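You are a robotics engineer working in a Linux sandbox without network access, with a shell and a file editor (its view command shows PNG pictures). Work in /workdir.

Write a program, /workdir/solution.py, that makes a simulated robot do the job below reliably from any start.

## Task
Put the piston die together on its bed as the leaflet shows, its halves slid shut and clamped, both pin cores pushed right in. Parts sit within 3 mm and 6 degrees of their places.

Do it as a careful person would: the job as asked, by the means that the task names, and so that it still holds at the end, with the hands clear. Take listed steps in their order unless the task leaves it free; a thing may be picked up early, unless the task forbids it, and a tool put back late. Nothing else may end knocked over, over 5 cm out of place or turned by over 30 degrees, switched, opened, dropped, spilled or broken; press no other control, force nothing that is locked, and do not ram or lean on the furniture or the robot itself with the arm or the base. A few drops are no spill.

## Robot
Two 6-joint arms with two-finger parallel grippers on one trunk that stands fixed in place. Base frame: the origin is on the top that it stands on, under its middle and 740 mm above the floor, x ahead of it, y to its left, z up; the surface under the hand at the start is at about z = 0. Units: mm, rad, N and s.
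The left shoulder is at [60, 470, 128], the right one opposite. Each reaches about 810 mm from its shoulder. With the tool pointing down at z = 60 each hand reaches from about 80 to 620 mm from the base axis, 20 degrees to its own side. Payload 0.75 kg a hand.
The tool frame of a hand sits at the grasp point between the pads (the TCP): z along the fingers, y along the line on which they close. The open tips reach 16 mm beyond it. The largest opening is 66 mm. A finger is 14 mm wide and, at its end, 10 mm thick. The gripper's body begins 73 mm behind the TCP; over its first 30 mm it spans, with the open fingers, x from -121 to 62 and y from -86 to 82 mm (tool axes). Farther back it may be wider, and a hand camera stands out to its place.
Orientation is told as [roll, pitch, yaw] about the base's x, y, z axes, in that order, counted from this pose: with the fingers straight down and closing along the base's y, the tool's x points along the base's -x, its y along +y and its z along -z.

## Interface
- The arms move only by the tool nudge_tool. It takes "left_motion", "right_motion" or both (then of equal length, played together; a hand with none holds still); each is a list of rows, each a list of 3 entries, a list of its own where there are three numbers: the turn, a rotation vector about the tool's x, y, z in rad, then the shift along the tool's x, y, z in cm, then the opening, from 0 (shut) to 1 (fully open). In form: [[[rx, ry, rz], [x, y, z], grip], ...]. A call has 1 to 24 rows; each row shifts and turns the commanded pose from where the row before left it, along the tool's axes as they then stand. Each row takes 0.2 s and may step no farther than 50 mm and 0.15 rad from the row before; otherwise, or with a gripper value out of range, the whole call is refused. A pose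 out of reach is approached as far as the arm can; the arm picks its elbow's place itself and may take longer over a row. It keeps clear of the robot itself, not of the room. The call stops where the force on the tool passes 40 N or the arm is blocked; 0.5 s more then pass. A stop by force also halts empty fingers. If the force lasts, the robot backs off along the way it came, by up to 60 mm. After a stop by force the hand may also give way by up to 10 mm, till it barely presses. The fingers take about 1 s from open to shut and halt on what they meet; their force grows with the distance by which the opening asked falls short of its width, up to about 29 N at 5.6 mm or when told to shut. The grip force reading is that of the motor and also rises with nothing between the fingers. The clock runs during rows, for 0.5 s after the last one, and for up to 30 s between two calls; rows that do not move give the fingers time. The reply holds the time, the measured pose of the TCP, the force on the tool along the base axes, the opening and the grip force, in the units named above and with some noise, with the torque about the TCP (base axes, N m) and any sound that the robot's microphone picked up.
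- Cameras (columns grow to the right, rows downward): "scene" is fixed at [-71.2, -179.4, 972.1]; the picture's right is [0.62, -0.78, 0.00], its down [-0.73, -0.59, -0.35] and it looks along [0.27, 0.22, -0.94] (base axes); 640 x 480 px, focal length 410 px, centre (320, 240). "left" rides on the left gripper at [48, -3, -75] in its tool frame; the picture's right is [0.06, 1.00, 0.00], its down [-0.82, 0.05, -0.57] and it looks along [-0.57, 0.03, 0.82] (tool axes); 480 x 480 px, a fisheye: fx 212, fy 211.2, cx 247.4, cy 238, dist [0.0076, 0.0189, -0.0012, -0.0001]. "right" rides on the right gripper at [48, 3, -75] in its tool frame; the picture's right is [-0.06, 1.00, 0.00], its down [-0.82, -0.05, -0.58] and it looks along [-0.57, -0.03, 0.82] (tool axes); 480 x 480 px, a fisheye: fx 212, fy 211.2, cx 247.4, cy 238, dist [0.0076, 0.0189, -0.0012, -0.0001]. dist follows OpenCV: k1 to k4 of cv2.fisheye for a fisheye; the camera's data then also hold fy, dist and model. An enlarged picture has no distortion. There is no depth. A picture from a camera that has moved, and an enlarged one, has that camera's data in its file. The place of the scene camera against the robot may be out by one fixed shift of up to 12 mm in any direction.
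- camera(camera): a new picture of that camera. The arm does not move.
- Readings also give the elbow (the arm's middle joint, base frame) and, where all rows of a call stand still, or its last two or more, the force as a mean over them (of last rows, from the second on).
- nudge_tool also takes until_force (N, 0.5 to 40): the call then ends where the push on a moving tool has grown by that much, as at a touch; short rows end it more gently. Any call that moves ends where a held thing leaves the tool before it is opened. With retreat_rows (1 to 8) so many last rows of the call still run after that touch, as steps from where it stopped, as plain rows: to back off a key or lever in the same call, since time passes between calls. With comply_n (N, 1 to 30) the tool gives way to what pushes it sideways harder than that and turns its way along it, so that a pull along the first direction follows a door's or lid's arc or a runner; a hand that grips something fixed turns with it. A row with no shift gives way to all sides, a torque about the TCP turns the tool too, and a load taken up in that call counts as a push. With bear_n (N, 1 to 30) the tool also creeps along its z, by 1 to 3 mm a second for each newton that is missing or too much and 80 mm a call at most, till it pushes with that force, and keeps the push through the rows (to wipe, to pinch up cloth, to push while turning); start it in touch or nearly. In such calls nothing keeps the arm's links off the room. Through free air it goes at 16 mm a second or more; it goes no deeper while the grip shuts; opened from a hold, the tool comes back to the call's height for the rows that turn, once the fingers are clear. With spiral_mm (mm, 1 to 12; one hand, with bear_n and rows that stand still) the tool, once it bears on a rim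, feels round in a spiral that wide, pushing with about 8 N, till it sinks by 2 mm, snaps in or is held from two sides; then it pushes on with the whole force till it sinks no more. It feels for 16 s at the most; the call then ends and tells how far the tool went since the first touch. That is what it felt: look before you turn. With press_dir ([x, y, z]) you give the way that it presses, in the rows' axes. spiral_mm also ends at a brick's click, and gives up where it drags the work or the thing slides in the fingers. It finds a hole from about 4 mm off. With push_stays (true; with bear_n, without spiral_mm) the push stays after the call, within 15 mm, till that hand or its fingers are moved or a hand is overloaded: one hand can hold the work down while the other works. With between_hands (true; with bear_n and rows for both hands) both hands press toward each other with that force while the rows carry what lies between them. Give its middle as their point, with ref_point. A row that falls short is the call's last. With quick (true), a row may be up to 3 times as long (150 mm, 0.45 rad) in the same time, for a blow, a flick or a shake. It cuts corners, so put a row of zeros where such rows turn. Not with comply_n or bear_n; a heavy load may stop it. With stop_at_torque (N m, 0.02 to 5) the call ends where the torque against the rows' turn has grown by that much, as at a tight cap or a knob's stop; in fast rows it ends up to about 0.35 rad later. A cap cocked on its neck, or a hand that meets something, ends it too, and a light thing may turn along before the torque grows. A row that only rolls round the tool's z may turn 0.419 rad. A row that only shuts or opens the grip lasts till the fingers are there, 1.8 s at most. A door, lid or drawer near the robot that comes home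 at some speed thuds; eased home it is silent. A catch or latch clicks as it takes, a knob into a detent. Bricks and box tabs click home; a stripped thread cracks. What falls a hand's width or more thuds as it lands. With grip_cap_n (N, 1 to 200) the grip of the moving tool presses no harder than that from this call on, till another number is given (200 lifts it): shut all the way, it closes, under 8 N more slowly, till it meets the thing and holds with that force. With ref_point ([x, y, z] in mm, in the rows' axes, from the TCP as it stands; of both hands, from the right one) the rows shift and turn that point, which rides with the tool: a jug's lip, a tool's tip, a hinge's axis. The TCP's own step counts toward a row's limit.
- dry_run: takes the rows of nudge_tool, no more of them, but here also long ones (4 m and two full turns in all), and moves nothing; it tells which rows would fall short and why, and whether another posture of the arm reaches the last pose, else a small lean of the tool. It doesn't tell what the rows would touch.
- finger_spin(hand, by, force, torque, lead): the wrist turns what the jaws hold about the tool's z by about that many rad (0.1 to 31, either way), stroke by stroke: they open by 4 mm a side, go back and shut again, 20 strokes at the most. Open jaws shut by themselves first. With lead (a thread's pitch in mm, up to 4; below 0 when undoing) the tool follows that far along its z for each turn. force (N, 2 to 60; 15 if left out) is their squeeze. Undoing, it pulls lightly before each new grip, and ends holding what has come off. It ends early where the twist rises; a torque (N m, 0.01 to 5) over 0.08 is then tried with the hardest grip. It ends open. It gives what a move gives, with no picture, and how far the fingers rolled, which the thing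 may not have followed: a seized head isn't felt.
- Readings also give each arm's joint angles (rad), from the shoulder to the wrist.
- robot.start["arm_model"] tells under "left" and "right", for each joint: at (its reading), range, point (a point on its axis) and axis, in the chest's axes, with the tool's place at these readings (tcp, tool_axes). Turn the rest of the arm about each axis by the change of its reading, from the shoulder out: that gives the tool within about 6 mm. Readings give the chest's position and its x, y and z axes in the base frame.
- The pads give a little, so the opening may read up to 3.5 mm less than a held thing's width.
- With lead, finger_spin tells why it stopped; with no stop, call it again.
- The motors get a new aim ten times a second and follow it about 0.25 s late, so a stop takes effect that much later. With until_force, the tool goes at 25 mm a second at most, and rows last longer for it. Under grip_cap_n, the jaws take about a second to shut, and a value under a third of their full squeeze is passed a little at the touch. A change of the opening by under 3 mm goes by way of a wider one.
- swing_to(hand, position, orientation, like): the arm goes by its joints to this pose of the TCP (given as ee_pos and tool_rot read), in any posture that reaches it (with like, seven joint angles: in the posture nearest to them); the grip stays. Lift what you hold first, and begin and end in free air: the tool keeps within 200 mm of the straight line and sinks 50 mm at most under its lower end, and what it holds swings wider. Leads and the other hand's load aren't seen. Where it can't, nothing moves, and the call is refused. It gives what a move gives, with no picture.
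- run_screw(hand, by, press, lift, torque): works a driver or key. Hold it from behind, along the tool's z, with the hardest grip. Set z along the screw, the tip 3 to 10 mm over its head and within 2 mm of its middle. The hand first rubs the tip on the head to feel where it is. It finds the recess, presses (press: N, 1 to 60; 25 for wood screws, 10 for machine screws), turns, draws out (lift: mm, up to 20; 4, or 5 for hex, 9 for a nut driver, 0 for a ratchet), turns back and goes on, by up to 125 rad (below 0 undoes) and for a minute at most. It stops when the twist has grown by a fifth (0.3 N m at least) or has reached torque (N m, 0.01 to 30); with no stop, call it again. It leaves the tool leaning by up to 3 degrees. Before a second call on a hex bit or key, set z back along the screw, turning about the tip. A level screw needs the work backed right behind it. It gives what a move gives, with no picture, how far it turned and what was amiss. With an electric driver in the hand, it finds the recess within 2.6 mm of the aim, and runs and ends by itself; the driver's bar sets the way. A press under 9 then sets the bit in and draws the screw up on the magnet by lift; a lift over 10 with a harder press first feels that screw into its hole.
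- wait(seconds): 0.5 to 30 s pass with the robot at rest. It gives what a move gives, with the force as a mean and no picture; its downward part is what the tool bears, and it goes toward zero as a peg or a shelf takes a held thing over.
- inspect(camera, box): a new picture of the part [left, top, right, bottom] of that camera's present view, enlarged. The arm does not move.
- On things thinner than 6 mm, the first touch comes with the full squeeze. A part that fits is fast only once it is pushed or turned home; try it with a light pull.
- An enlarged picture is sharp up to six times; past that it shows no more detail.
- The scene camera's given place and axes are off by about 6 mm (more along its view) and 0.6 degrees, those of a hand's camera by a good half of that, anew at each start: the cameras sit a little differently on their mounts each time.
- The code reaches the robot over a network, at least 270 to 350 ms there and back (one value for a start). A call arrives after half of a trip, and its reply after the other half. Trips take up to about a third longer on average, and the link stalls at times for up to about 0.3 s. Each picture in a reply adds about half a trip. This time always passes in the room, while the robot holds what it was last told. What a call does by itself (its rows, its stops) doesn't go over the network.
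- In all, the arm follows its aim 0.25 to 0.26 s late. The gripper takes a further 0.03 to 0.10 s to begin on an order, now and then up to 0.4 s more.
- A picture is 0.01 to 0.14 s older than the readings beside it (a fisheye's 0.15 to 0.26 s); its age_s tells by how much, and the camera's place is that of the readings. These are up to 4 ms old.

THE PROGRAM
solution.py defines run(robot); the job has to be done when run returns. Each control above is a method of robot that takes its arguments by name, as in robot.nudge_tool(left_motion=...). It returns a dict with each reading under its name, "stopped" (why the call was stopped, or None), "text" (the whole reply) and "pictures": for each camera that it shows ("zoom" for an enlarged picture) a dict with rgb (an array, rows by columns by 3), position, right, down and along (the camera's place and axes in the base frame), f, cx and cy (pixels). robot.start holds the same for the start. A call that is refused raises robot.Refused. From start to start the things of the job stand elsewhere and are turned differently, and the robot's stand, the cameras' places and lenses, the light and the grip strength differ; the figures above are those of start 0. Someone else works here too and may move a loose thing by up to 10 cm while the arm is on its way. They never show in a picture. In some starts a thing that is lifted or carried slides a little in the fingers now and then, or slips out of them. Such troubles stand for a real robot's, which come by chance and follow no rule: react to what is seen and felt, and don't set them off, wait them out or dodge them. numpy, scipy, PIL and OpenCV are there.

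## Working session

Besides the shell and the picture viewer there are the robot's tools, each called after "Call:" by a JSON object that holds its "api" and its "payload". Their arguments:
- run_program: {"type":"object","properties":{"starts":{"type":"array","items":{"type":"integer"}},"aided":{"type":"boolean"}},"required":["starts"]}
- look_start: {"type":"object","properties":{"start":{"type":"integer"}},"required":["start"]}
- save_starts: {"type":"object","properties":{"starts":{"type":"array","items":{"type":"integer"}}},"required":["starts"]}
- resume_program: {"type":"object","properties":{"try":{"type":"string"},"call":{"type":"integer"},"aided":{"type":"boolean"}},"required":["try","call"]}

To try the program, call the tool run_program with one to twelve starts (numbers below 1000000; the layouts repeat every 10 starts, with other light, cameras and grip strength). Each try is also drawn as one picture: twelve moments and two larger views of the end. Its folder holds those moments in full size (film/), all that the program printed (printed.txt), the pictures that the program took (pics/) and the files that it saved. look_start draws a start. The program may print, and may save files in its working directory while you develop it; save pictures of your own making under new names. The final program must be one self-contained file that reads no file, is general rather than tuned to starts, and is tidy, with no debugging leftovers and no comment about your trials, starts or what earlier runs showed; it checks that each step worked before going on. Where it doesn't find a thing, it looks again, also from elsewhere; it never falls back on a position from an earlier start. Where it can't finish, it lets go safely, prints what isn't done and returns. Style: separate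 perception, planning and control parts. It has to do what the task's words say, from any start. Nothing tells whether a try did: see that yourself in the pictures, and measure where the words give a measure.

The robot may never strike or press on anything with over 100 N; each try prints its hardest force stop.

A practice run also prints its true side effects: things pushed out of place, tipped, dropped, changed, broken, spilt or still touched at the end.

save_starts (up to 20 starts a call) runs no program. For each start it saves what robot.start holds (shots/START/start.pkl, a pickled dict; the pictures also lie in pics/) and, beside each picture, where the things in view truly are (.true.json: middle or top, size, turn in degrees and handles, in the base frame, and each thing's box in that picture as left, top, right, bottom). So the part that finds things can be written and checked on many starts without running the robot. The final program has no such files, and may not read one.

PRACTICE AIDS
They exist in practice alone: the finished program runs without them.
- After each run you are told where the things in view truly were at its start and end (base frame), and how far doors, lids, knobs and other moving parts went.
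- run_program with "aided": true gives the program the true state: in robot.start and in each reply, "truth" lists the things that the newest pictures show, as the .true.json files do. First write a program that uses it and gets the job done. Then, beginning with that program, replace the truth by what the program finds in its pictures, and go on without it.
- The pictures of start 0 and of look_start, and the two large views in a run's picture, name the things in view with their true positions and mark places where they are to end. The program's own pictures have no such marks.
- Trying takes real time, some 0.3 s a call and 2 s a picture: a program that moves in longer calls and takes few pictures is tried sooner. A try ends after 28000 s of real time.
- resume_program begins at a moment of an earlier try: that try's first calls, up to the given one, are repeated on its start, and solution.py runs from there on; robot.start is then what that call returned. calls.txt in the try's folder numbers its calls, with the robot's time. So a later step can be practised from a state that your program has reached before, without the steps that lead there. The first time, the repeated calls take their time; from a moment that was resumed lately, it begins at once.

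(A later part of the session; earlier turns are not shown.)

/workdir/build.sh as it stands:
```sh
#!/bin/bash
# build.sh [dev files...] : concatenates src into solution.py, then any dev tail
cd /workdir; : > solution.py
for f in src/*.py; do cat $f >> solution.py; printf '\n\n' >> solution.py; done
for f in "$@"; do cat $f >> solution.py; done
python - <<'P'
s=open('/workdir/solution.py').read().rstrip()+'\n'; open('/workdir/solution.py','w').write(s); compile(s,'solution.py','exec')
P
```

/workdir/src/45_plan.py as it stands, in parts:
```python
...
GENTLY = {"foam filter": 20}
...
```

```bash
cd /workdir && cat > dev/opts.py <<'E'
SKIP=(); GO_ON=False
import random as _r
GENTLY["foam filter"]=_r.SystemRandom().choice([20,20,200]); print('foam grip',GENTLY)
E
./build.sh dev/log.py dev/trace.py && df -h /workdir | tail -1 && du -sh runs
```

```text
/dev/vda        252G  3.0G   79G   4% /
1.1G	runs
```

Call:
{"api": "run_program", "payload": {"starts": [50,51,52,53,54,55,56,57,58,59,60,67]}}

```text
start 50: the program ran to its end; ended at 878 s after 377 calls; force stops 0; side effects: none; picture: runs/031_start50/film.png
truly, at the start (base frame, mm): side core middle [275.0, 421.0, 28.0], turned 90.0 degrees; side core middle [275.0, 319.0, 28.0], turned -90.0 degrees; wedge core middle [275.0, 370.0, 28.0], turned -90.0 degrees; left die half middle [235.0, 186.0, 24.0], turned -103.0 degrees; die clamp middle [69.0, 140.0, 17.0], turned -73.0 degrees; pin core middle [170.0, 336.0, 15.0], turned 0.0 degrees; dowel middle [206.0, -335.0, 19.0], turned -90.0 degrees; right die half middle [268.0, -101.0, 24.0], turned -106.0 degrees; die clamp middle [108.0, 283.0, 17.0], turned -94.0 degrees; pin core middle [170.0, -236.0, 15.0], turned 180.0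 degrees; dowel middle [254.0, -335.0, 19.0], turned -90.0 degrees; ring insert middle [32.0, 334.0, 5.0], turned -81.0 degrees; crown die middle [368.0, -226.0, 12.0], turned -96.0 degrees; feeder sleeve middle [9.0, -105.0, 18.0], turned -66.0 degrees; foam filter middle [8.0, -162.0, 9.0], turned -98.0 degrees; pouring cup middle [41.0, -274.0, 20.0], turned -121.0 degrees
truly, at the end (base frame, mm): side core middle [210.0, 62.0, 35.0], turned 90.0 degrees; side core middle [210.0, 38.0, 35.0], turned -90.0 degrees; wedge core middle [210.0, 50.0, 35.0], turned 90.0 degrees; left die half middle [197.0, 73.0, 46.0], turned -91.0 degrees; die clamp middle [261.0, 49.0, 67.0], turned -91.0 degrees; pin core middle [210.0, 91.0, 42.0], turned 173.0 degrees; dowel middle [240.0, 24.0, 75.0], turned 90.0 degrees; right die half middle [197.0, 28.0, 46.0], turned -90.0 degrees; die clamp middle [134.0, 51.0, 67.0], turned 89.0 degrees; pin core middle [210.0, 10.0, 42.0], turned 6.0 degrees; dowel middle [240.0, 76.0, 75.0], turned -31.0 degrees; ring insert middle [210.0, 50.0, 65.0], turned -76.0 degrees; crown die middle [215.0, 51.0, 82.0], turned -91.0 degrees; feeder sleeve middle [211.0, 51.0, 98.0], turned -127.0 degrees; foam filter middle [160.0, 51.0, 69.0], turned -65.0 degrees; pouring cup middle [160.0, 51.0, 90.0], turned -44.0 degrees
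  [272] grasp right 9.57 0.00 [-1.  0.  0.] [-0.85 -0.53  0.  ]
  [278] at grasp [-0.17 -0.25  0.43]
  [280] look failed
  [280] held True  [ 0.21 -0.13 -0.13] [-0.7  -1.45  0.4 ] 22.6
  [284] held True  [ 0.35  0.15 -0.47] [0.6  0.21 0.06] 22.6
  [286] line 7.54 [ 1.49 -0.07  0.  ] 0.83
  [288] line 7.36 [1.12 0.16 0.  ] 0.45
  [290] line 5.58 [-1.15  0.98  0.  ] 0.83
  [292] line 0.15 [ 0.17 -1.1   0.  ] 0.52
  [294] line 0.24 [ 0.3  -0.78  0.  ] 0.78
  [296] line 0.71 [ 0.32 -0.4   0.  ] 0.82
  [297] feed 9.79 [0.12 0.08 0.  ] [0.7 2.9 5.4]
  [298] feed 9.50 [-0.21  0.03  0.  ] [0.6 2.9 7.1]
  [299] feed 1.62 [-0.29 -0.59  0.  ] [-2.3 -7.7  2.4]
  [300] feed 1.72 [-0.61  0.91  0.  ] [ -4.  -11.1   8.8]
  [301] feed 1.52 [-0.74  0.91  0.  ] [-1.7 -4.7 13.8]
  [302] fed 1.10 [-0.44  0.55  0.  ]
    judge [0.9  0.71]
  [304] done [-0.18  0.46  1.76] 0.99
== 13 crown die at call 304 t=682 wall=818 cpu=99
  [305] grasp right 5.76 0.01 [-0.18  0.98 -0.  ] [-0.28  0.96 -0.  ]
  [311] at grasp [ 0.62 -0.    0.06]
  [313] look failed
  [319] line 4.32 [ 2.69 -1.04  0.  ] 0.17
  [321] line 4.32 [ 0.47 -0.44  0.  ] 0.15
  [322] feed 16.01 [0.69 0.45 0.  ] [ 1.   3.4 -2.9]
  [323] feed 12.16 [0.37 0.17 0.  ] [ 1.1  3.  -2.5]
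  [324] feed 3.85 [0.43 0.45 0.  ] [ 1.2  3.5 -2.8]
  [325] feed 0.75 [0.38 0.46 0.  ] [1.8 4.4 6.1]
    judge [0.69 0.82]
  [327] done [0.45 0.24 0.91] 0.59
== 14 pouring cup at call 327 t=729 wall=875 cpu=107
  [328] grasp right 4.25 0.03 [0.88 0.48 0.  ] [-0.28  0.96  0.  ]
  [336] at grasp [-0.13 -0.04 -0.2 ]
  [338] look failed
  [345] line 7.83 [-0.67  0.26  0.  ] 0.45
  [346] feed 7.43 [-0.22  0.67  0.  ] [0.7 4.4 1.9]
  [347] feed 3.60 [-0.13  0.51  0.  ] [ 0.   5.2 -0.3]
  [348] feed 0.63 [-0.17  0.86  0.  ] [1.4 6.3 5.2]
    judge [0.81 0.81]
  [350] done [0.59 0.48 0.95] 0.14
== 15 feeder sleeve at call 350 t=795 wall=943 cpu=114
  [351] grasp right 6.64 10.00 [0.25 0.95 0.17] [0.95 0.28 0.15]
  [360] at grasp [-0.91 -0.21 -0.05]
  [362] look failed
  [362] held True  [-0.22  0.06  0.29] [ 0.3  -0.01 -1.23] 24.8
  [368] line 8.63 [ 1.36 -0.14  0.  ] 0.90
  [370] line 4.98 [ 0.67 -0.   -0.  ] 0.97
  [371] feed 10.39 [ 0.26  0.28 -0.  ] [-0.1  3.5  0.9]
  [372] feed 2.46 [ 0.03 -0.02 -0.  ] [0.1 2.9 1.2]
  [373] feed -0.66 [ 0.26  0.54 -0.  ] [-0.1  2.2  7.5]
    judge [0.95 0.71]
  [375] done [-0.    0.1  -0.21] 0.56
end 878.3 1030.4844207763672 {'swing_to': 1.1, 'nudge_tool': 449.6, 'camera': 61.0, 'dry_run': 24.5, 'inspect': 154.4}

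start 51: the program ran to its end; ended at 864 s after 385 calls; force stops 0; side effects: none; picture: runs/031_start51/film.png
truly, at the start (base frame, mm): side core middle [275.0, 371.0, 28.0], turned 90.0 degrees; side core middle [275.0, 269.0, 28.0], turned -90.0 degrees; wedge core middle [275.0, 320.0, 28.0], turned -90.0 degrees; left die half middle [304.0, 185.0, 24.0], turned -96.0 degrees; die clamp middle [52.0, 81.0, 17.0], turned -101.0 degrees; pin core middle [170.0, 286.0, 15.0], turned 0.0 degrees; dowel middle [206.0, -385.0, 19.0], turned -90.0 degrees; right die half middle [333.0, -164.0, 24.0], turned -102.0 degrees; die clamp middle [-8.0, 141.0, 17.0], turned -90.0 degrees; pin core middle [170.0, -286.0, 15.0], turned 180.0 degrees; dowel middle [254.0, -385.0, 19.0], turned -90.0 degrees; ring insert middle [103.0, 224.0, 5.0], turned -122.0 degrees; crown die middle [355.0, -307.0, 12.0], turned -54.0 degrees; feeder sleeve middle [26.0, -114.0, 18.0], turned -111.0 degrees; foam filter middle [130.0, -162.0, 9.0], turned -69.0 degrees; pouring cup middle [14.0, -309.0, 20.0], turned -88.0 degrees
truly, at the end (base frame, mm): side core middle [210.0, 12.0, 35.0], turned 90.0 degrees; side core middle [210.0, -12.0, 35.0], turned -90.0 degrees; wedge core middle [210.0, 0.0, 35.0], turned 90.0 degrees; left die half middle [197.0, 22.0, 46.0], turned -90.0 degrees; die clamp middle [261.0, 0.0, 67.0], turned 90.0 degrees; pin core middle [210.0, 41.0, 42.0], turned 174.0 degrees; dowel middle [239.0, -26.0, 75.0], turned 62.0 degrees; right die half middle [197.0, -22.0, 46.0], turned -90.0 degrees; die clamp middle [135.0, 0.0, 67.0], turned -91.0 degrees; pin core middle [210.0, -41.0, 42.0], turned 5.0 degrees; dowel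 middle [239.0, 26.0, 75.0], turned -1.0 degrees; ring insert middle [210.0, 0.0, 65.0], turned -60.0 degrees; crown die middle [215.0, 1.0, 82.0], turned -90.0 degrees; feeder sleeve middle [211.0, 1.0, 98.0], turned 163.0 degrees; foam filter middle [160.0, 1.0, 69.0], turned 110.0 degrees; pouring cup middle [160.0, 1.0, 90.0], turned -86.0 degrees

  [291] done [ 0.19 -0.1   0.35] 0.08
== 12 foam filter at call 291 t=647 wall=756 cpu=86
  [292] grasp right 9.04 0.04 [ 0.8  0.6 -0. ] [-0.84 -0.54 -0.  ]
  [297] at grasp [0.64 0.09 0.65]
  [299] look failed
  [299] held True  [ 0.    0.12 -0.36] [-0.64 -1.92 -0.54] 22.4
  [304] held True  [ 0.05 -0.11 -0.35] [ 0.32  1.15 -0.01] 22.6
  [306] line 7.22 [0.86 0.17 0.  ] 0.96
  [308] line 2.83 [ 0.96 -0.89  0.  ] 0.12
  [310] line 1.27 [ 0.86 -0.01  0.  ] 0.24
  [312] line 0.98 [ 0.63 -0.24  0.  ] 0.26
  [313] feed 5.30 [-0.07 -0.37  0.  ] [-0.8  0.   2.1]
  [314] feed 1.67 [-0.54 -0.15  0.  ] [-0.5 -4.8 14.9]
  [315] feed 1.45 [-0.63  0.07  0.  ] [ 0.  -2.2 15.3]
  [316] fed 1.36 [-0.19  0.22  0.  ]
    judge [0.94 0.69]
  [318] done [ 0.47 -0.05  1.98] 1.49
== 13 crown die at call 318 t=701 wall=833 cpu=94
  [319] grasp right 2.91 0.02 [-0.78 -0.63 -0.  ] [-1.   -0.04 -0.  ]
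  [324] at grasp [1.64 0.32 2.43]
  [326] at grasp [-1.12  0.21 -2.71]
  [327] at grasp [-1.24  0.03 -2.66]
  [328] at grasp [-0.5  -0.53 -1.8 ]
  [330] look failed
  [330] held True  [ 0.64  0.04 -0.48] [-0.22  0.24 -0.5 ] 37.8
  [334] held True  [0.19 0.06 0.46] [ 0.37 -1.42  0.36] 37.8
  [336] held True  [-0.31  0.02 -0.35] [0.09 1.26 0.01] 37.8
  [336] line 6.47 [1.54 0.17 0.  ] 0.86
  [338] line 4.25 [-0.23  0.3   0.  ] 0.45
  [339] feed 15.74 [-0.14  1.02  0.  ] [ 0.3  0.9 -2.6]
  [340] feed 6.84 [-0.19  1.36  0.  ] [ 1.1  1.1 -1.9]
  [341] feed 0.75 [0.03 1.31 0.  ] [-0.8  0.8  9.1]
    judge [0.75 0.79]
  [343] done [0.37 1.24 0.1 ] 0.63
== 14 pouring cup at call 343 t=753 wall=901 cpu=102
  [344] grasp right 2.91 0.03 [ 0. -1. -0.] [ 0.04 -1.    0.  ]
  [349] at grasp [-0.88 -0.15 -0.83]
  [351] look failed
  [357] line 6.12 [-0.76 -0.23  0.  ] 0.18
  [358] feed 2.49 [-0.61  0.35  0.  ] [ 0.7 -0.1  1.3]
  [359] feed 0.51 [-0.56  1.18  0.  ] [-0.9 -0.5 14.5]
    judge [0.85 0.87]
  [361] done [-0.32  0.97  0.72] 0.13
== 15 feeder sleeve at call 361 t=796 wall=957 cpu=109
  [362] grasp right 4.23 0.03 [-0.49  0.87  0.  ] [ 0.84  0.54 -0.03]
  [368] at grasp [-0.06 -0.22 -0.11]
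  [370] look failed
  [377] line 6.69 [ 0.38  0.48 -0.  ] 0.56
  [378] feed 11.39 [ 0.01 -0.17  0.  ] [0.7 2.4 7.2]
  [379] feed 4.59 [-0.5  -0.14  0.  ] [-0.5 -0.6  2.3]
  [380] feed -0.91 [-0.32 -0.01  0.  ] [ 0.1 -1.6 10. ]
    judge [0.96 0.72]
  [382] done [-0.03 -0.08 -0.58] 0.30
end 864.3 1027.5820100307465 {'swing_to': 0.9, 'nudge_tool': 460.1, 'camera': 61.0, 'dry_run': 20.1, 'inspect': 161.7}

start 52: the program ran to its end; ended at 926 s after 405 calls; force stops 0; side effects: none; picture: runs/031_start52/film.png
truly, at the start (base frame, mm): side core middle [275.0, 421.0, 28.0], turned 90.0 degrees; side core middle [275.0, 319.0, 28.0], turned -90.0 degrees; wedge core middle [275.0, 370.0, 28.0], turned -90.0 degrees; left die half middle [237.0, 210.0, 24.0], turned -60.0 degrees; die clamp middle [85.0, 176.0, 17.0], turned -121.0 degrees; pin core middle [170.0, 336.0, 15.0], turned 0.0 degrees; dowel middle [206.0, -335.0, 19.0], turned -90.0 degrees; right die half middle [295.0, -109.0, 24.0], turned -82.0 degrees; die clamp middle [132.0, 187.0, 17.0], turned -113.0 degrees; pin core middle [170.0, -236.0, 15.0], turned 180.0 degrees; dowel middle [254.0, -335.0, 19.0], turned -90.0 degrees; ring insert middle [27.0, 300.0, 5.0], turned -85.0 degrees; crown die middle [336.0, -219.0, 12.0], turned -74.0 degrees; feeder sleeve middle [37.0, -109.0, 18.0], turned -129.0 degrees; foam filter middle [1.0, -161.0, 9.0], turned -112.0 degrees; pouring cup middle [0.0, -291.0, 20.0], turned -122.0 degrees
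truly, at the end (base frame, mm): side core middle [210.0, 62.0, 35.0], turned 90.0 degrees; side core middle [210.0, 38.0, 35.0], turned -90.0 degrees; wedge core middle [210.0, 50.0, 35.0], turned 90.0 degrees; left die half middle [197.0, 72.0, 46.0], turned -90.0 degrees; die clamp middle [134.0, 50.0, 67.0], turned 90.0 degrees; pin core middle [210.0, 91.0, 42.0], turned 174.0 degrees; dowel middle [239.0, 24.0, 75.0], turned 74.0 degrees; right die half middle [197.0, 28.0, 46.0], turned -90.0 degrees; die clamp middle [262.0, 50.0, 67.0], turned -90.0 degrees; pin core middle [210.0, 9.0, 42.0], turned 5.0 degrees; dowel middle [239.0, 77.0, 75.0], turned -150.0 degrees; ring insert middle [210.0, 50.0, 65.0], turned -61.0 degrees; crown die middle [214.0, 51.0, 82.0], turned -90.0 degrees; feeder sleeve middle [211.0, 51.0, 98.0], turned 117.0 degrees; foam filter middle [160.0, 51.0, 69.0], turned -81.0 degrees; pouring cup middle [159.0, 51.0, 90.0], turned -48.0 degrees
0.04 -1.26  0.  ] 0.27
  [301] line 2.53 [ 0.11 -1.04  0.  ] 0.41
  [303] line 2.28 [ 0.05 -0.66  0.  ] 0.08
  [304] feed 6.98 [-0.04 -0.6   0.  ] [-0.8 -2.3  0.6]
  [305] feed 0.26 [-0.03 -0.06  0.  ] [-1.1  0.6  9.4]
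    judge [0.79 0.51]
  [307] done [-0.01  0.16  0.75] 0.22
== 12 foam filter at call 307 t=687 wall=803 cpu=96
  [308] grasp right 9.70 0.01 [-1.   -0.01  0.  ] [-0.86 -0.51 -0.  ]
  [314] at grasp [ 0.43  0.86 -1.25]
  [316] look failed
  [316] held True  [0.11 0.04 0.24] [0.54 0.1  1.35] 22.7
  [322] line 6.35 [0.47 0.08 0.  ] 0.20
  [323] feed 8.81 [0.36 0.28 0.  ] [-0.4  1.6 10.2]
  [324] feed 4.51 [-0.27  0.12  0.  ] [-0.7  0.1  1.3]
  [325] feed 0.72 [0.22 0.64 0.  ] [ 0.4  1.3 13.2]
    judge [0.94 0.75]
  [327] done [-0.21  0.24  2.18] 1.02
== 13 crown die at call 327 t=734 wall=853 cpu=102
  [328] grasp right 5.49 0.12 [-0.52  0.85  0.  ] [-0.27  0.96  0.  ]
  [333] at grasp [-0.07 -0.25  0.21]
  [335] look failed
  [341] line 4.55 [0.63 0.73 0.  ] 0.75
  [343] line 3.98 [ 0.41 -1.15  0.  ] 0.20
  [345] line 2.94 [1.28 0.77 0.  ] 0.70
  [347] line 1.77 [-0.04 -1.16  0.  ] 0.15
  [349] line 1.68 [ 0.85 -0.56  0.  ] 0.37
  [351] line -0.39 [0.16 1.01 0.  ] 0.57
  [352] feed 14.78 [0.42 1.18 0.  ] [ 0.4 -0.8 -2.6]
  [353] feed 6.16 [-0.02  0.84  0.  ] [ 1.4  2.8 -1.8]
  [354] feed 0.93 [0.43 1.86 0.  ] [1.5 6.4 8. ]
    judge [0.77 0.79]
  [356] done [0.63 1.18 0.91] 0.60
== 14 pouring cup at call 356 t=793 wall=940 cpu=115
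  [357] grasp right 4.34 0.02 [0.86 0.5  0.  ] [-0.27  0.96 -0.  ]
  [365] at grasp [-0.37 -1.02  0.62]
  [367] look failed
  [374] line 9.80 [-0.53  0.8   0.  ] 0.66
  [376] line 3.45 [ 0.03 -0.61  0.  ] 0.37
  [377] feed 7.63 [-0.07  0.42  0.  ] [0.7 4.5 1.6]
  [378] feed 3.71 [-0.23  0.2   0.  ] [1.1 7.2 1.2]
  [379] feed 0.78 [-0.35  1.13  0.  ] [0.8 6.4 5.7]
    judge [0.82 0.77]
  [381] done [0.38 0.34 0.6 ] 0.46
== 15 feeder sleeve at call 381 t=860 wall=1010 cpu=124
  [382] grasp right 6.70 10.02 [-0.63  0.76  0.17] [0.95 0.27 0.16]
  [387] at grasp [0.49 0.46 0.19]
  [389] look failed
  [396] line 7.61 [-0.79 -0.38 -0.  ] 1.17
  [398] line 6.29 [-0.51 -0.24 -0.  ] 1.24
  [399] feed 10.62 [-0.47  0.12 -0.  ] [1.2 5.6 1.3]
  [400] feed 0.35 [-0.01 -0.18  0.  ] [-2.1 -7.8 -0.8]
  [401] feed -0.45 [-0.11  0.37 -0.  ] [-1.5 -7.6  3.1]
    judge [0.96 0.74]
  [403] done [-0.02 -0.26 -0.58] 0.29
end 926.2 1089.8392832279205 {'swing_to': 1.1, 'nudge_tool': 470.6, 'camera': 63.8, 'dry_run': 25.7, 'inspect': 163.0}

start 53: the program ran to its end; ended at 987 s after 438 calls; force stops 0; side effects: none; picture: runs/031_start53/film.png
truly, at the start (base frame, mm): side core middle [275.0, 421.0, 28.0], turned 90.0 degrees; side core middle [275.0, 319.0, 28.0], turned -90.0 degrees; wedge core middle [275.0, 370.0, 28.0], turned -90.0 degrees; left die half middle [300.0, 192.0, 24.0], turned -117.0 degrees; die clamp middle [183.0, 204.0, 17.0], turned -98.0 degrees; pin core middle [170.0, 336.0, 15.0], turned 0.0 degrees; dowel middle [206.0, -335.0, 19.0], turned -90.0 degrees; right die half middle [219.0, -113.0, 24.0], turned -57.0 degrees; pin core middle [170.0, -236.0, 15.0], turned 180.0 degrees; dowel middle [254.0, -335.0, 19.0], turned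 -90.0 degrees; ring insert middle [121.0, 260.0, 5.0], turned -54.0 degrees; crown die middle [340.0, -249.0, 12.0], turned -66.0 degrees; feeder sleeve middle [49.0, -140.0, 18.0], turned -63.0 degrees; foam filter middle [99.0, -180.0, 9.0], turned -80.0 degrees; pouring cup middle [92.0, -257.0, 20.0], turned -66.0 degrees; leaflet middle [515.0, 152.0, 133.0], turned -91.0 degrees
truly, at the end (base frame, mm): side core middle [210.0, 62.0, 35.0], turned 90.0 degrees; side core middle [210.0, 38.0, 35.0], turned -90.0 degrees; wedge core middle [210.0, 50.0, 35.0], turned 90.0 degrees; left die half middle [197.0, 72.0, 46.0], turned -90.0 degrees; die clamp middle [261.0, 50.0, 67.0], turned -90.0 degrees; pin core middle [211.0, 91.0, 42.0], turned 0.0 degrees; dowel middle [239.0, 25.0, 75.0], turned 150.0 degrees; right die half middle [197.0, 28.0, 46.0], turned -90.0 degrees; die clamp middle [135.0, 51.0, 67.0], turned 89.0 degrees; pin core middle [210.0, 10.0, 42.0], turned 10.0 degrees; dowel middle [240.0, 77.0, 75.0], turned -118.0 degrees; ring insert middle [210.0, 50.0, 65.0], turned 169.0 degrees; crown die middle [214.0, 52.0, 82.0], turned -92.0 degrees; feeder sleeve middle [210.0, 52.0, 98.0], turned -41.0 degrees; pouring cup middle [160.0, 50.0, 90.0], turned -139.0 degrees; leaflet middle [515.0, 152.0, 133.0], turned -91.0 degrees
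] 0.35
  [341] line 4.97 [0.28 0.45 0.  ] 0.32
  [342] feed 8.10 [-1.    0.26  0.  ] [0.4 3.9 2.2]
  [343] feed 2.21 [-0.85  0.2   0.  ] [-0.5 -0.2  1.5]
  [344] feed 1.29 [-0.56  1.16  0.  ] [-0.2  0.1 14.5]
  [345] held True  [-0.07  0.01 -0.44] [ 0.38 -1.89 -0.03] 22.9
  [345] fed 1.97 [-0.19  0.59  0.  ]
    judge [0.98 0.65]
  [347] done [ 0.54 -0.15  2.21] 1.21
== 13 crown die at call 347 t=773 wall=906 cpu=112
  [348] grasp right 4.92 0.10 [0.35 0.94 0.  ] [ 0.7   0.71 -0.  ]
  [353] at grasp [0.62 0.06 0.34]
  [355] look failed
  [363] line 10.43 [0.72 0.26 0.  ] 0.67
  [365] line 1.04 [-0.3  -1.14  0.  ] 0.27
  [367] line 1.44 [0.35 1.11 0.  ] 1.08
  [369] line 1.58 [0.84 0.43 0.  ] 0.76
  [371] line 1.72 [0.18 0.23 0.  ] 0.75
  [372] feed 12.20 [-0.29 -0.21  0.  ] [ 1.5  3.4 -2.7]
  [373] feed 3.76 [-0.63  0.51  0.  ] [ 1.1  5.  -1.3]
  [374] feed 0.75 [-0.03  1.04  0.  ] [1.7 6.2 3.9]
    judge [0.78 0.81]
  [376] done [-0.82  0.59  0.8 ] 0.66
== 14 pouring cup at call 376 t=846 wall=992 cpu=124
  [377] grasp right 3.56 0.03 [-1.    0.01 -0.  ] [-0.27  0.96  0.  ]
  [383] at grasp [-1.51  0.84 -0.14]
  [384] at grasp [ 0.17 -0.44  0.47]
  [386] held True  [ 0.24  0.04 -0.38] [-0.19 -0.18  1.23] 40.9
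  [392] line 8.81 [-1.93  1.19 -0.  ] 0.99
  [394] line 8.04 [-1.92  0.79  0.  ] 1.17
  [396] line 7.95 [-1.89  0.87  0.  ] 1.43
  [398] held True  [-0.05 -0.01 -0.12] [ 0.41 -1.22  0.04] 40.9
  [398] line 8.01 [-1.79  1.12  0.  ] 0.68
  [400] line 7.70 [-1.57  1.38 -0.  ] 0.29
  [402] line 7.87 [-0.72  1.13  0.  ] 0.82
  [403] feed 8.52 [ 0.29 -1.2   0.  ] [1.  2.2 1.3]
  [404] feed 0.93 [-0.65 -0.97  0.  ] [2.8 4.5 5.3]
  [405] feed 0.65 [-0.49 -0.01  0.  ] [ 0.9  0.2 12.1]
    judge [0.85 0.75]
  [407] done [ 0.08 -0.72  1.44] 0.62
== 15 feeder sleeve at call 407 t=910 wall=1104 cpu=134
  [408] grasp right 6.28 0.03 [ 0.91  0.41 -0.  ] [ 0.69  0.72 -0.  ]
  [415] at grasp [ 0.76 -1.45  0.14]
  [417] at grasp [ 0.55 -1.39 -1.89]
  [418] at grasp [ 0.33 -0.35 -1.04]
  [420] look failed
  [426] line 3.61 [-3.42  1.36  0.02] 0.28
  [428] line 4.50 [-0.59  0.59 -0.  ] 0.24
  [430] line 3.75 [ 0.21  0.34 -0.  ] 0.25
  [431] feed 8.50 [ 0.22 -0.49  0.  ] [-2.2 -7.1 -1.1]
  [432] feed -0.48 [ 0.39  0.53 -0.01] [ 3.1 10.   2.5]
  [433] feed -0.47 [ 0.42  0.43 -0.01] [3.4 8.  3.4]
    judge [0.94 0.58]
  [435] done [-0.46 -0.56 -0.36] 0.67
end 986.8 1170.7597317695618 {'swing_to': 0.9, 'nudge_tool': 528.7, 'camera': 69.3, 'dry_run': 25.8, 'inspect': 185.6}

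start 54: the program ran to its end; ended at 861 s after 391 calls; force stops 0; side effects: none; picture: runs/031_start54/film.png
truly, at the start (base frame, mm): side core middle [275.0, 421.0, 28.0], turned 90.0 degrees; side core middle [275.0, 319.0, 28.0], turned -90.0 degrees; wedge core middle [275.0, 370.0, 28.0], turned -90.0 degrees; left die half middle [184.0, 198.0, 24.0], turned -86.0 degrees; die clamp middle [132.0, 258.0, 17.0], turned -57.0 degrees; pin core middle [170.0, 336.0, 15.0], turned 0.0 degrees; dowel middle [206.0, -335.0, 19.0], turned -90.0 degrees; right die half middle [240.0, -150.0, 24.0], turned -82.0 degrees; die clamp middle [71.0, 179.0, 17.0], turned -84.0 degrees; pin core middle [170.0, -236.0, 15.0], turned 180.0 degrees; dowel middle [254.0, -335.0, 19.0], turned -90.0 degrees; ring insert middle [45.0, 342.0, 5.0], turned -74.0 degrees; crown die middle [346.0, -245.0, 12.0], turned -113.0 degrees; feeder sleeve middle [78.0, -85.0, 18.0], turned -119.0 degrees; foam filter middle [64.0, -156.0, 9.0], turned -86.0 degrees; pouring cup middle [17.0, -271.0, 20.0], turned -117.0 degrees
truly, at the end (base frame, mm): side core middle [210.0, 62.0, 35.0], turned 90.0 degrees; side core middle [210.0, 38.0, 35.0], turned -90.0 degrees; wedge core middle [210.0, 50.0, 35.0], turned 90.0 degrees; left die half middle [197.0, 72.0, 46.0], turned -90.0 degrees; die clamp middle [133.0, 49.0, 67.0], turned -90.0 degrees; pin core middle [210.0, 91.0, 42.0], turned 174.0 degrees; dowel middle [239.0, 23.0, 75.0], turned -93.0 degrees; right die half middle [197.0, 27.0, 46.0], turned -90.0 degrees; die clamp middle [264.0, 50.0, 67.0], turned -90.0 degrees; pin core middle [210.0, 8.0, 42.0], turned 6.0 degrees; dowel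 middle [240.0, 76.0, 75.0], turned -120.0 degrees; ring insert middle [210.0, 50.0, 65.0], turned 93.0 degrees; crown die middle [215.0, 50.0, 82.0], turned -92.0 degrees; feeder sleeve middle [211.0, 50.0, 98.0], turned -148.0 degrees; foam filter middle [160.0, 49.0, 69.0], turned -131.0 degrees; pouring cup middle [160.0, 50.0, 90.0], turned -33.0 degrees
23 -0.  ]
  [300] at grasp [ 0.22 -0.25 -0.7 ]
  [302] look failed
  [302] held True  [ 0.25  0.12 -0.44] [ 0.41 -1.66 -0.62] 22.9
  [306] held True  [ 0.25 -0.11 -0.49] [-0.29 -0.33 -0.08] 22.9
  [308] line 6.36 [1.17 1.28 0.  ] 0.65
  [310] line 3.03 [0.44 0.08 0.  ] 0.80
  [311] feed 6.04 [-0.16 -0.64  0.  ] [1.3 2.5 1.9]
  [312] feed 2.07 [ 0.18 -0.36  0.  ] [-0.3 -2.  12.1]
  [313] feed 2.07 [0.2  0.19 0.  ] [ 0.9 -5.5 13.6]
  [314] held True  [-0.24 -0.06  0.82] [0.35 0.39 0.11] 22.9
  [314] fed 1.21 [0.23 0.6  0.  ]
    judge [0.79 0.82]
  [316] done [0.41 0.55 1.4 ] 0.56
== 13 crown die at call 316 t=681 wall=833 cpu=107
  [317] grasp right 4.76 0.02 [0.11 0.99 0.  ] [-0.29  0.96 -0.  ]
  [324] at grasp [1.1  0.08 1.11]
  [326] look failed
  [332] line 8.78 [0.56 0.67 0.  ] 0.73
  [334] line 4.04 [0.49 0.03 0.  ] 0.58
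  [335] feed 13.80 [ 0.34 -0.16  0.  ] [ 1.1  4.  -2.7]
  [336] feed 8.53 [1.15 1.09 0.  ] [1.2 4.4 4.7]
  [337] feed 5.37 [1.42 2.13 0.  ] [-0.1  2.6  9.6]
  [338] feed 3.18 [0.83 2.15 0.  ] [-2.6 -9.4  9.4]
  [339] feed 2.25 [0.83 1.65 0.  ] [-1.4 -3.7 10.3]
  [340] held True  [-0.04  0.03 -0.43] [-1.04  2.33  1.17] 37.4
  [340] fed 2.61 [1.23 1.87 0.  ]
    judge [0.57 0.8 ]
    judge [0.33 0.79]
    judge [0.26 0.74]
    judge [0.24 0.67]
  [342] done [0.97 0.46 0.28] 1.70
== 14 pouring cup at call 342 t=742 wall=912 cpu=116
  [343] grasp right 3.60 0.04 [ 0.91  0.4  -0.  ] [-0.29  0.96  0.  ]
  [351] at grasp [ 0.59 -0.72 -0.52]
  [353] look failed
  [353] held True  [-0.14 -0.    0.02] [-0.07 -0.1   1.15] 40.3
  [360] line 6.29 [ 0.02 -0.35  0.  ] 0.14
  [361] feed 4.88 [-0.61 -0.27  0.  ] [1.6 7.  1.2]
  [362] feed 1.13 [-0.71  0.74  0.  ] [1.4 6.3 4.9]
    judge [0.84 0.8 ]
  [364] done [0.84 0.61 1.14] 0.39
== 15 feeder sleeve at call 364 t=803 wall=976 cpu=124
  [365] grasp right 7.40 0.09 [-0.72  0.69  0.  ] [-0.28  0.96  0.01]
  [370] at grasp [-2.01 -0.02 -0.55]
  [371] at grasp [-0.8  -0.66  0.8 ]
  [373] look failed
  [379] line 9.56 [0.71 0.24 0.  ] 0.46
  [381] line 6.12 [0.82 0.24 0.  ] 0.95
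  [383] line 5.54 [0.68 0.16 0.  ] 1.01
  [384] feed 12.59 [ 0.43  0.89 -0.01] [2.3 7.9 3.4]
  [385] feed 11.48 [ 0.27 -0.05  0.  ] [1.7 8.2 2.2]
  [386] feed 5.61 [-0.17 -0.12  0.  ] [1.1 5.  0.6]
  [387] feed -0.09 [-0.16 -0.02 -0.  ] [-2.6 -5.5 -1.2]
    judge [0.92 0.61]
  [389] done [-0.04  0.07  0.39] 1.32
end 860.5 1053.5357899665833 {'swing_to': 0.9, 'nudge_tool': 456.7, 'camera': 60.9, 'dry_run': 21.1, 'inspect': 161.2}

start 55: the program ran to its end; ended at 851 s after 396 calls; force stops 0; side effects: none; picture: runs/031_start55/film.png
truly, at the start (base frame, mm): side core middle [275.0, 371.0, 28.0], turned 90.0 degrees; side core middle [275.0, 269.0, 28.0], turned -90.0 degrees; wedge core middle [275.0, 320.0, 28.0], turned -90.0 degrees; left die half middle [334.0, 167.0, 24.0], turned -106.0 degrees; die clamp middle [123.0, 200.0, 17.0], turned -56.0 degrees; pin core middle [170.0, 286.0, 15.0], turned 0.0 degrees; dowel middle [206.0, -385.0, 19.0], turned -90.0 degrees; right die half middle [205.0, -201.0, 24.0], turned -97.0 degrees; die clamp middle [129.0, 146.0, 17.0], turned -63.0 degrees; pin core middle [170.0, -286.0, 15.0], turned 180.0 degrees; dowel middle [254.0, -385.0, 19.0], turned -90.0 degrees; ring insert middle [20.0, 279.0, 5.0], turned -76.0 degrees; crown die middle [340.0, -246.0, 12.0], turned -91.0 degrees; feeder sleeve middle [45.0, -88.0, 18.0], turned -59.0 degrees; foam filter middle [37.0, -261.0, 9.0], turned -91.0 degrees; pouring cup middle [95.0, -292.0, 20.0], turned -86.0 degrees
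truly, at the end (base frame, mm): side core middle [210.0, 12.0, 35.0], turned 90.0 degrees; side core middle [210.0, -12.0, 35.0], turned -90.0 degrees; wedge core middle [210.0, 0.0, 35.0], turned 90.0 degrees; left die half middle [197.0, 22.0, 46.0], turned -90.0 degrees; die clamp middle [134.0, -1.0, 67.0], turned -90.0 degrees; pin core middle [210.0, 41.0, 42.0], turned 174.0 degrees; dowel middle [239.0, -26.0, 75.0], turned -89.0 degrees; right die half middle [197.0, -22.0, 46.0], turned -90.0 degrees; die clamp middle [263.0, 0.0, 67.0], turned -89.0 degrees; pin core middle [211.0, -40.0, 42.0], turned 60.0 degrees; dowel middle [239.0, 26.0, 75.0], turned -89.0 degrees; ring insert middle [210.0, 0.0, 65.0], turned -35.0 degrees; crown die middle [215.0, 1.0, 82.0], turned -90.0 degrees; feeder sleeve middle [211.0, 1.0, 98.0], turned -150.0 degrees; foam filter middle [160.0, 0.0, 69.0], turned -62.0 degrees; pouring cup middle [160.0, -1.0, 90.0], turned 122.0 degrees
34 [-0.06  0.42  0.  ] [0.3 1.7 3. ]
  [300] feed 5.41 [0.32 0.32 0.  ] [-0.4  0.4  1.7]
  [301] feed 0.50 [0.29 0.39 0.  ] [-1.6 -1.1 13.5]
    judge [0.83 0.6 ]
  [303] done [0.13 0.48 1.01] 0.20
== 12 foam filter at call 303 t=643 wall=746 cpu=90
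  [304] grasp right 9.82 0.00 [-1.    0.03 -0.  ] [-0.89 -0.46 -0.  ]
  [310] at grasp [-0.2   0.74 -0.1 ]
  [312] look failed
  [312] held True  [ 0.38 -0.03 -0.34] [-1.05 -0.86  0.25] 22.5
  [318] line 6.78 [ 1.21 -1.13  0.  ] 0.25
  [320] line 4.12 [ 0.92 -0.48  0.  ] 0.14
  [322] line 2.20 [ 1.1  -0.66  0.  ] 1.00
  [324] line 1.41 [-0.43  0.64  0.  ] 0.27
  [325] feed 9.71 [-0.26  0.55  0.  ] [-0.3 -0.5  7.9]
  [326] feed 6.63 [-0.1  0.   0. ] [-0.3  1.   1.5]
  [327] feed 1.25 [-0.29  0.17  0.  ] [-0.7 -1.  11.7]
  [328] feed 1.21 [-0.38  0.19  0.  ] [ 0.2 -1.5 12.5]
  [329] held True  [0.04 0.05 0.01] [-0.12 -1.19 -0.01] 22.5
  [329] fed 1.40 [-0.05  0.15  0.  ]
    judge [0.97 0.74]
  [331] done [-0.13  0.12  1.95] 0.89
== 13 crown die at call 331 t=695 wall=816 cpu=98
  [332] grasp right 2.92 0.12 [-0.07 -1.   -0.  ] [-0.05 -1.   -0.  ]
  [337] at grasp [-0.88  0.39  0.61]
  [339] look failed
  [345] line 4.92 [0.2  0.18 0.  ] 1.02
  [346] feed 12.51 [-0.47 -0.47  0.  ] [-0.1  3.  -1.8]
  [347] feed 1.50 [-0.65 -0.92  0.  ] [ 0.1 -0.1  0.3]
  [348] feed 0.51 [-0.16  0.87  0.  ] [ 0.5  0.7 10. ]
    judge [0.83 0.76]
  [350] done [0.43 0.64 0.8 ] 0.61
== 14 pouring cup at call 350 t=734 wall=867 cpu=105
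  [351] grasp right 2.92 0.05 [-1.    0.02  0.  ] [ 0.89  0.46 -0.  ]
  [356] at grasp [-0.1  -0.37 -0.51]
  [364] line 5.21 [0.15 0.36 0.  ] 0.10
  [365] feed 2.70 [-0.   -0.52  0.  ] [0.1 0.8 0.6]
  [366] feed 0.73 [ 0.16 -0.36  0.  ] [-1.5 -4.1  8.7]
    judge [0.82 0.75]
  [368] done [0.4  0.36 0.78] 0.27
== 15 feeder sleeve at call 368 t=776 wall=917 cpu=111
  [369] grasp right 4.55 0.46 [-0.5   0.86  0.  ] [ 0.9   0.45 -0.01]
  [376] at grasp [-0.23  1.14  1.55]
  [378] at grasp [ 2.3  -0.4  -0.91]
  [379] at grasp [ 1.11  0.15 -0.01]
  [381] look failed
  [381] held True  [-0.21  0.05 -0.11] [-0.11 -0.16  1.23] 24.7
  [388] line 6.53 [ 0.05 -0.2   0.  ] 0.46
  [389] feed 10.87 [-0.88  0.06  0.01] [-0.4 -0.7  5. ]
  [390] feed 0.67 [-0.78 -0.17  0.01] [-0.2  0.   2.5]
  [391] feed -1.11 [-0.42  0.3   0.  ] [-0.1 -0.9  8.3]
    judge [0.93 0.7 ]
  [393] done [-0.03 -0.27 -0.71] 0.12
end 851.1 997.5242187976837 {'swing_to': 1.0, 'nudge_tool': 447.6, 'camera': 60.7, 'dry_run': 21.7, 'inspect': 155.5}

start 56: the program ran to its end; ended at 873 s after 388 calls; force stops 0; side effects: none; picture: runs/031_start56/film.png
truly, at the start (base frame, mm): side core middle [275.0, 421.0, 28.0], turned 90.0 degrees; side core middle [275.0, 319.0, 28.0], turned -90.0 degrees; wedge core middle [275.0, 370.0, 28.0], turned -90.0 degrees; left die half middle [169.0, 210.0, 24.0], turned -117.0 degrees; die clamp middle [81.0, 109.0, 17.0], turned -116.0 degrees; pin core middle [170.0, 336.0, 15.0], turned 0.0 degrees; dowel middle [206.0, -335.0, 19.0], turned -90.0 degrees; right die half middle [193.0, -116.0, 24.0], turned -51.0 degrees; die clamp middle [12.0, 235.0, 17.0], turned -93.0 degrees; pin core middle [170.0, -236.0, 15.0], turned 180.0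 degrees; dowel middle [254.0, -335.0, 19.0], turned -90.0 degrees; ring insert middle [67.0, 321.0, 5.0], turned -58.0 degrees; crown die middle [357.0, -198.0, 12.0], turned -107.0 degrees; feeder sleeve middle [57.0, -68.0, 18.0], turned -106.0 degrees; foam filter middle [59.0, -183.0, 9.0], turned -72.0 degrees; pouring cup middle [96.0, -291.0, 20.0], turned -110.0 degrees
truly, at the end (base frame, mm): side core middle [210.0, 62.0, 35.0], turned 90.0 degrees; side core middle [210.0, 38.0, 35.0], turned -90.0 degrees; wedge core middle [210.0, 50.0, 35.0], turned 90.0 degrees; left die half middle [197.0, 73.0, 46.0], turned -91.0 degrees; die clamp middle [260.0, 50.0, 67.0], turned -91.0 degrees; pin core middle [211.0, 92.0, 42.0], turned 173.0 degrees; dowel middle [239.0, 24.0, 75.0], turned 151.0 degrees; right die half middle [197.0, 28.0, 46.0], turned -91.0 degrees; die clamp middle [134.0, 52.0, 67.0], turned -91.0 degrees; pin core middle [210.0, 10.0, 42.0], turned 5.0 degrees; dowel middle [239.0, 76.0, 75.0], turned 135.0 degrees; ring insert middle [210.0, 51.0, 65.0], turned -43.0 degrees; crown die middle [214.0, 49.0, 82.0], turned -90.0 degrees; feeder sleeve middle [210.0, 50.0, 98.0], turned 119.0 degrees; foam filter middle [160.0, 51.0, 69.0], turned 42.0 degrees; pouring cup middle [160.0, 50.0, 90.0], turned 175.0 degrees
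05 0.00 [0.83 0.56 0.  ] [-0.86  0.5  -0.  ]
  [298] at grasp [0.17 0.38 0.15]
  [300] look failed
  [300] held True  [ 0.15  0.05 -0.19] [ 0.62 -1.51  0.6 ] 22.6
  [307] line 5.63 [ 1.25 -0.97  0.  ] 0.59
  [309] held True slip [ 0.11  0.35 -0.15] [ 2.07 -0.35 -0.29] 22.6
  [309] line 5.26 [ 0.86 -0.93  0.  ] 2.70
  [311] held True  [-0.02 -0.05  0.1 ] [-0.22 -1.63 -0.07] 22.6
  [311] line 2.80 [ 0.04 -0.38  0.  ] 1.84
  [313] line 1.01 [ 0.64 -0.13  0.  ] 1.34
  [314] feed 8.29 [-0.49  0.18  0.  ] [1.3 6.3 0.2]
  [315] feed 5.88 [-0.26  0.25  0.  ] [1.5 5.8 0.3]
  [316] feed 2.25 [-0.27  0.7   0.  ] [1.5 5.3 4.3]
  [317] feed 1.95 [-0.52  0.63  0.  ] [-2.5 -8.   3.9]
  [318] feed 1.84 [-0.42  1.33  0.  ] [-2.7 -8.3  8.4]
  [319] feed 1.66 [-0.81  2.03  0.  ] [-1.4 -6.1  9.3]
  [320] held True  [ 0.23  0.1  -0.31] [ 1.08 -0.71  0.14] 22.6
  [320] fed 2.08 [-0.95  1.44  0.  ]
    judge [0.95 0.74]
  [322] done [0.92 0.02 1.74] 1.62
== 13 crown die at call 322 t=723 wall=875 cpu=105
  [323] grasp right 7.87 0.05 [0.04 1.   0.  ] [-0.24  0.97  0.  ]
  [329] at grasp [-0.27 -0.31  0.37]
  [331] look failed
  [331] held True  [-0.43  0.1   0.23] [-0.08 -0.16 -0.02] 37.5
  [337] line 11.82 [0.22 0.82 0.  ] 0.54
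  [339] line 6.42 [ 1.   -0.39  0.  ] 0.25
  [341] line 4.31 [-0.7 -0.   0. ] 0.25
  [342] feed 13.57 [-0.83 -0.48  0.  ] [ 0.4  1.6 -3.3]
  [343] feed 4.45 [ 0.02 -1.01  0.  ] [-0.1  2.4 -1.9]
  [344] feed 0.84 [0.36 0.1  0.  ] [1.5 4.9 6.3]
    judge [0.71 0.8 ]
  [346] done [ 0.53 -0.29  1.05] 0.89
== 14 pouring cup at call 346 t=771 wall=951 cpu=115
  [347] grasp right 5.11 0.04 [-1.   -0.01  0.  ] [-0.24  0.97  0.  ]
  [352] at grasp [-0.44  0.04 -0.48]
  [360] line 6.28 [ 0.67 -0.89  0.  ] 0.19
  [362] line 5.02 [-0.15 -0.73  0.  ] 0.24
  [363] feed 1.99 [-0.13 -1.18  0.  ] [1.6 7.8 0.7]
  [364] feed 0.82 [-0.28 -0.45  0.  ] [1.2 5.8 3.3]
    judge [0.84 0.72]
  [366] done [ 0.64 -0.25  1.01] 0.37
== 15 feeder sleeve at call 366 t=813 wall=1009 cpu=123
  [367] grasp right 6.72 10.08 [-0.84  0.51  0.18] [0.95 0.26 0.16]
  [372] at grasp [ 1.31  0.83 -0.45]
  [374] look failed
  [381] line 2.35 [-0.42 -0.67  0.  ] 0.41
  [382] feed 9.02 [-0.17 -0.46  0.  ] [2.1 9.5 1. ]
  [383] feed -0.14 [-0.45 -0.43  0.  ] [0.6 7.1 4.7]
  [384] feed -0.07 [-0.4  -0.28  0.  ] [1.2 4.7 6.4]
    judge [0.94 0.73]
  [386] done [-0.01 -0.49 -0.11] 0.29
end 873.1 1081.5641779899597 {'swing_to': 1.0, 'nudge_tool': 481.6, 'camera': 57.1, 'dry_run': 22.5, 'inspect': 153.4}

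start 57: the program ran to its end; ended at 910 s after 418 calls; force stops 0; side effects: none; picture: runs/031_start57/film.png
truly, at the start (base frame, mm): side core middle [275.0, 321.0, 28.0], turned 90.0 degrees; side core middle [275.0, 219.0, 28.0], turned -90.0 degrees; wedge core middle [275.0, 270.0, 28.0], turned -90.0 degrees; left die half middle [324.0, 134.0, 24.0], turned -102.0 degrees; die clamp middle [34.0, 119.0, 17.0], turned -114.0 degrees; pin core middle [170.0, 236.0, 15.0], turned 0.0 degrees; dowel middle [206.0, -435.0, 19.0], turned -90.0 degrees; right die half middle [338.0, -133.0, 24.0], turned -129.0 degrees; die clamp middle [142.0, 152.0, 17.0], turned -88.0 degrees; pin core middle [170.0, -336.0, 15.0], turned 180.0 degrees; dowel middle [254.0, -435.0, 19.0], turned -90.0 degrees; ring insert middle [44.0, 246.0, 5.0], turned -100.0 degrees; crown die middle [358.0, -320.0, 12.0], turned -61.0 degrees; feeder sleeve middle [-13.0, -93.0, 18.0], turned -66.0 degrees; foam filter middle [140.0, -176.0, 9.0], turned -122.0 degrees; pouring cup middle [12.0, -313.0, 20.0], turned -96.0 degrees
truly, at the end (base frame, mm): side core middle [210.0, -38.0, 35.0], turned 90.0 degrees; side core middle [210.0, -62.0, 35.0], turned -90.0 degrees; wedge core middle [210.0, -50.0, 35.0], turned 90.0 degrees; left die half middle [197.0, -28.0, 46.0], turned -90.0 degrees; die clamp middle [134.0, -50.0, 67.0], turned 90.0 degrees; pin core middle [210.0, -9.0, 42.0], turned 174.0 degrees; dowel middle [240.0, -75.0, 75.0], turned 75.0 degrees; right die half middle [197.0, -72.0, 46.0], turned -90.0 degrees; die clamp middle [262.0, -50.0, 67.0], turned -90.0 degrees; pin core middle [210.0, -91.0, 42.0], turned 5.0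 degrees; dowel middle [240.0, -24.0, 75.0], turned 11.0 degrees; ring insert middle [210.0, -50.0, 65.0], turned 125.0 degrees; crown die middle [215.0, -49.0, 82.0], turned -90.0 degrees; feeder sleeve middle [211.0, -49.0, 98.0], turned -110.0 degrees; foam filter middle [160.0, -49.0, 69.0], turned -80.0 degrees; pouring cup middle [160.0, -49.0, 90.0], turned -95.0 degrees
 ] 0.23
  [324] line 2.69 [ 0.86 -0.32  0.  ] 0.55
  [326] line 2.16 [-0.48 -0.14  0.  ] 0.10
  [327] feed 6.77 [-0.4   0.45  0.  ] [-0.4  1.   2.1]
  [328] feed 1.37 [-0.66  0.84  0.  ] [-0.5 -2.7 13.1]
  [329] feed 1.27 [-0.65  0.93  0.  ] [-1.6 -3.  14.6]
  [330] fed 1.45 [-0.41  0.79  0.  ]
    judge [0.95 0.8 ]
  [332] done [0.16 0.56 1.76] 1.27
== 13 crown die at call 332 t=718 wall=839 cpu=100
  [333] grasp right 2.91 0.02 [ 0.51 -0.86  0.  ] [ 0.03 -1.   -0.  ]
  [339] at grasp [ 0.3  -0.75 -0.51]
  [341] look failed
  [345] held True  [-0.36  0.12 -0.21] [0.37 1.33 0.62] 37.6
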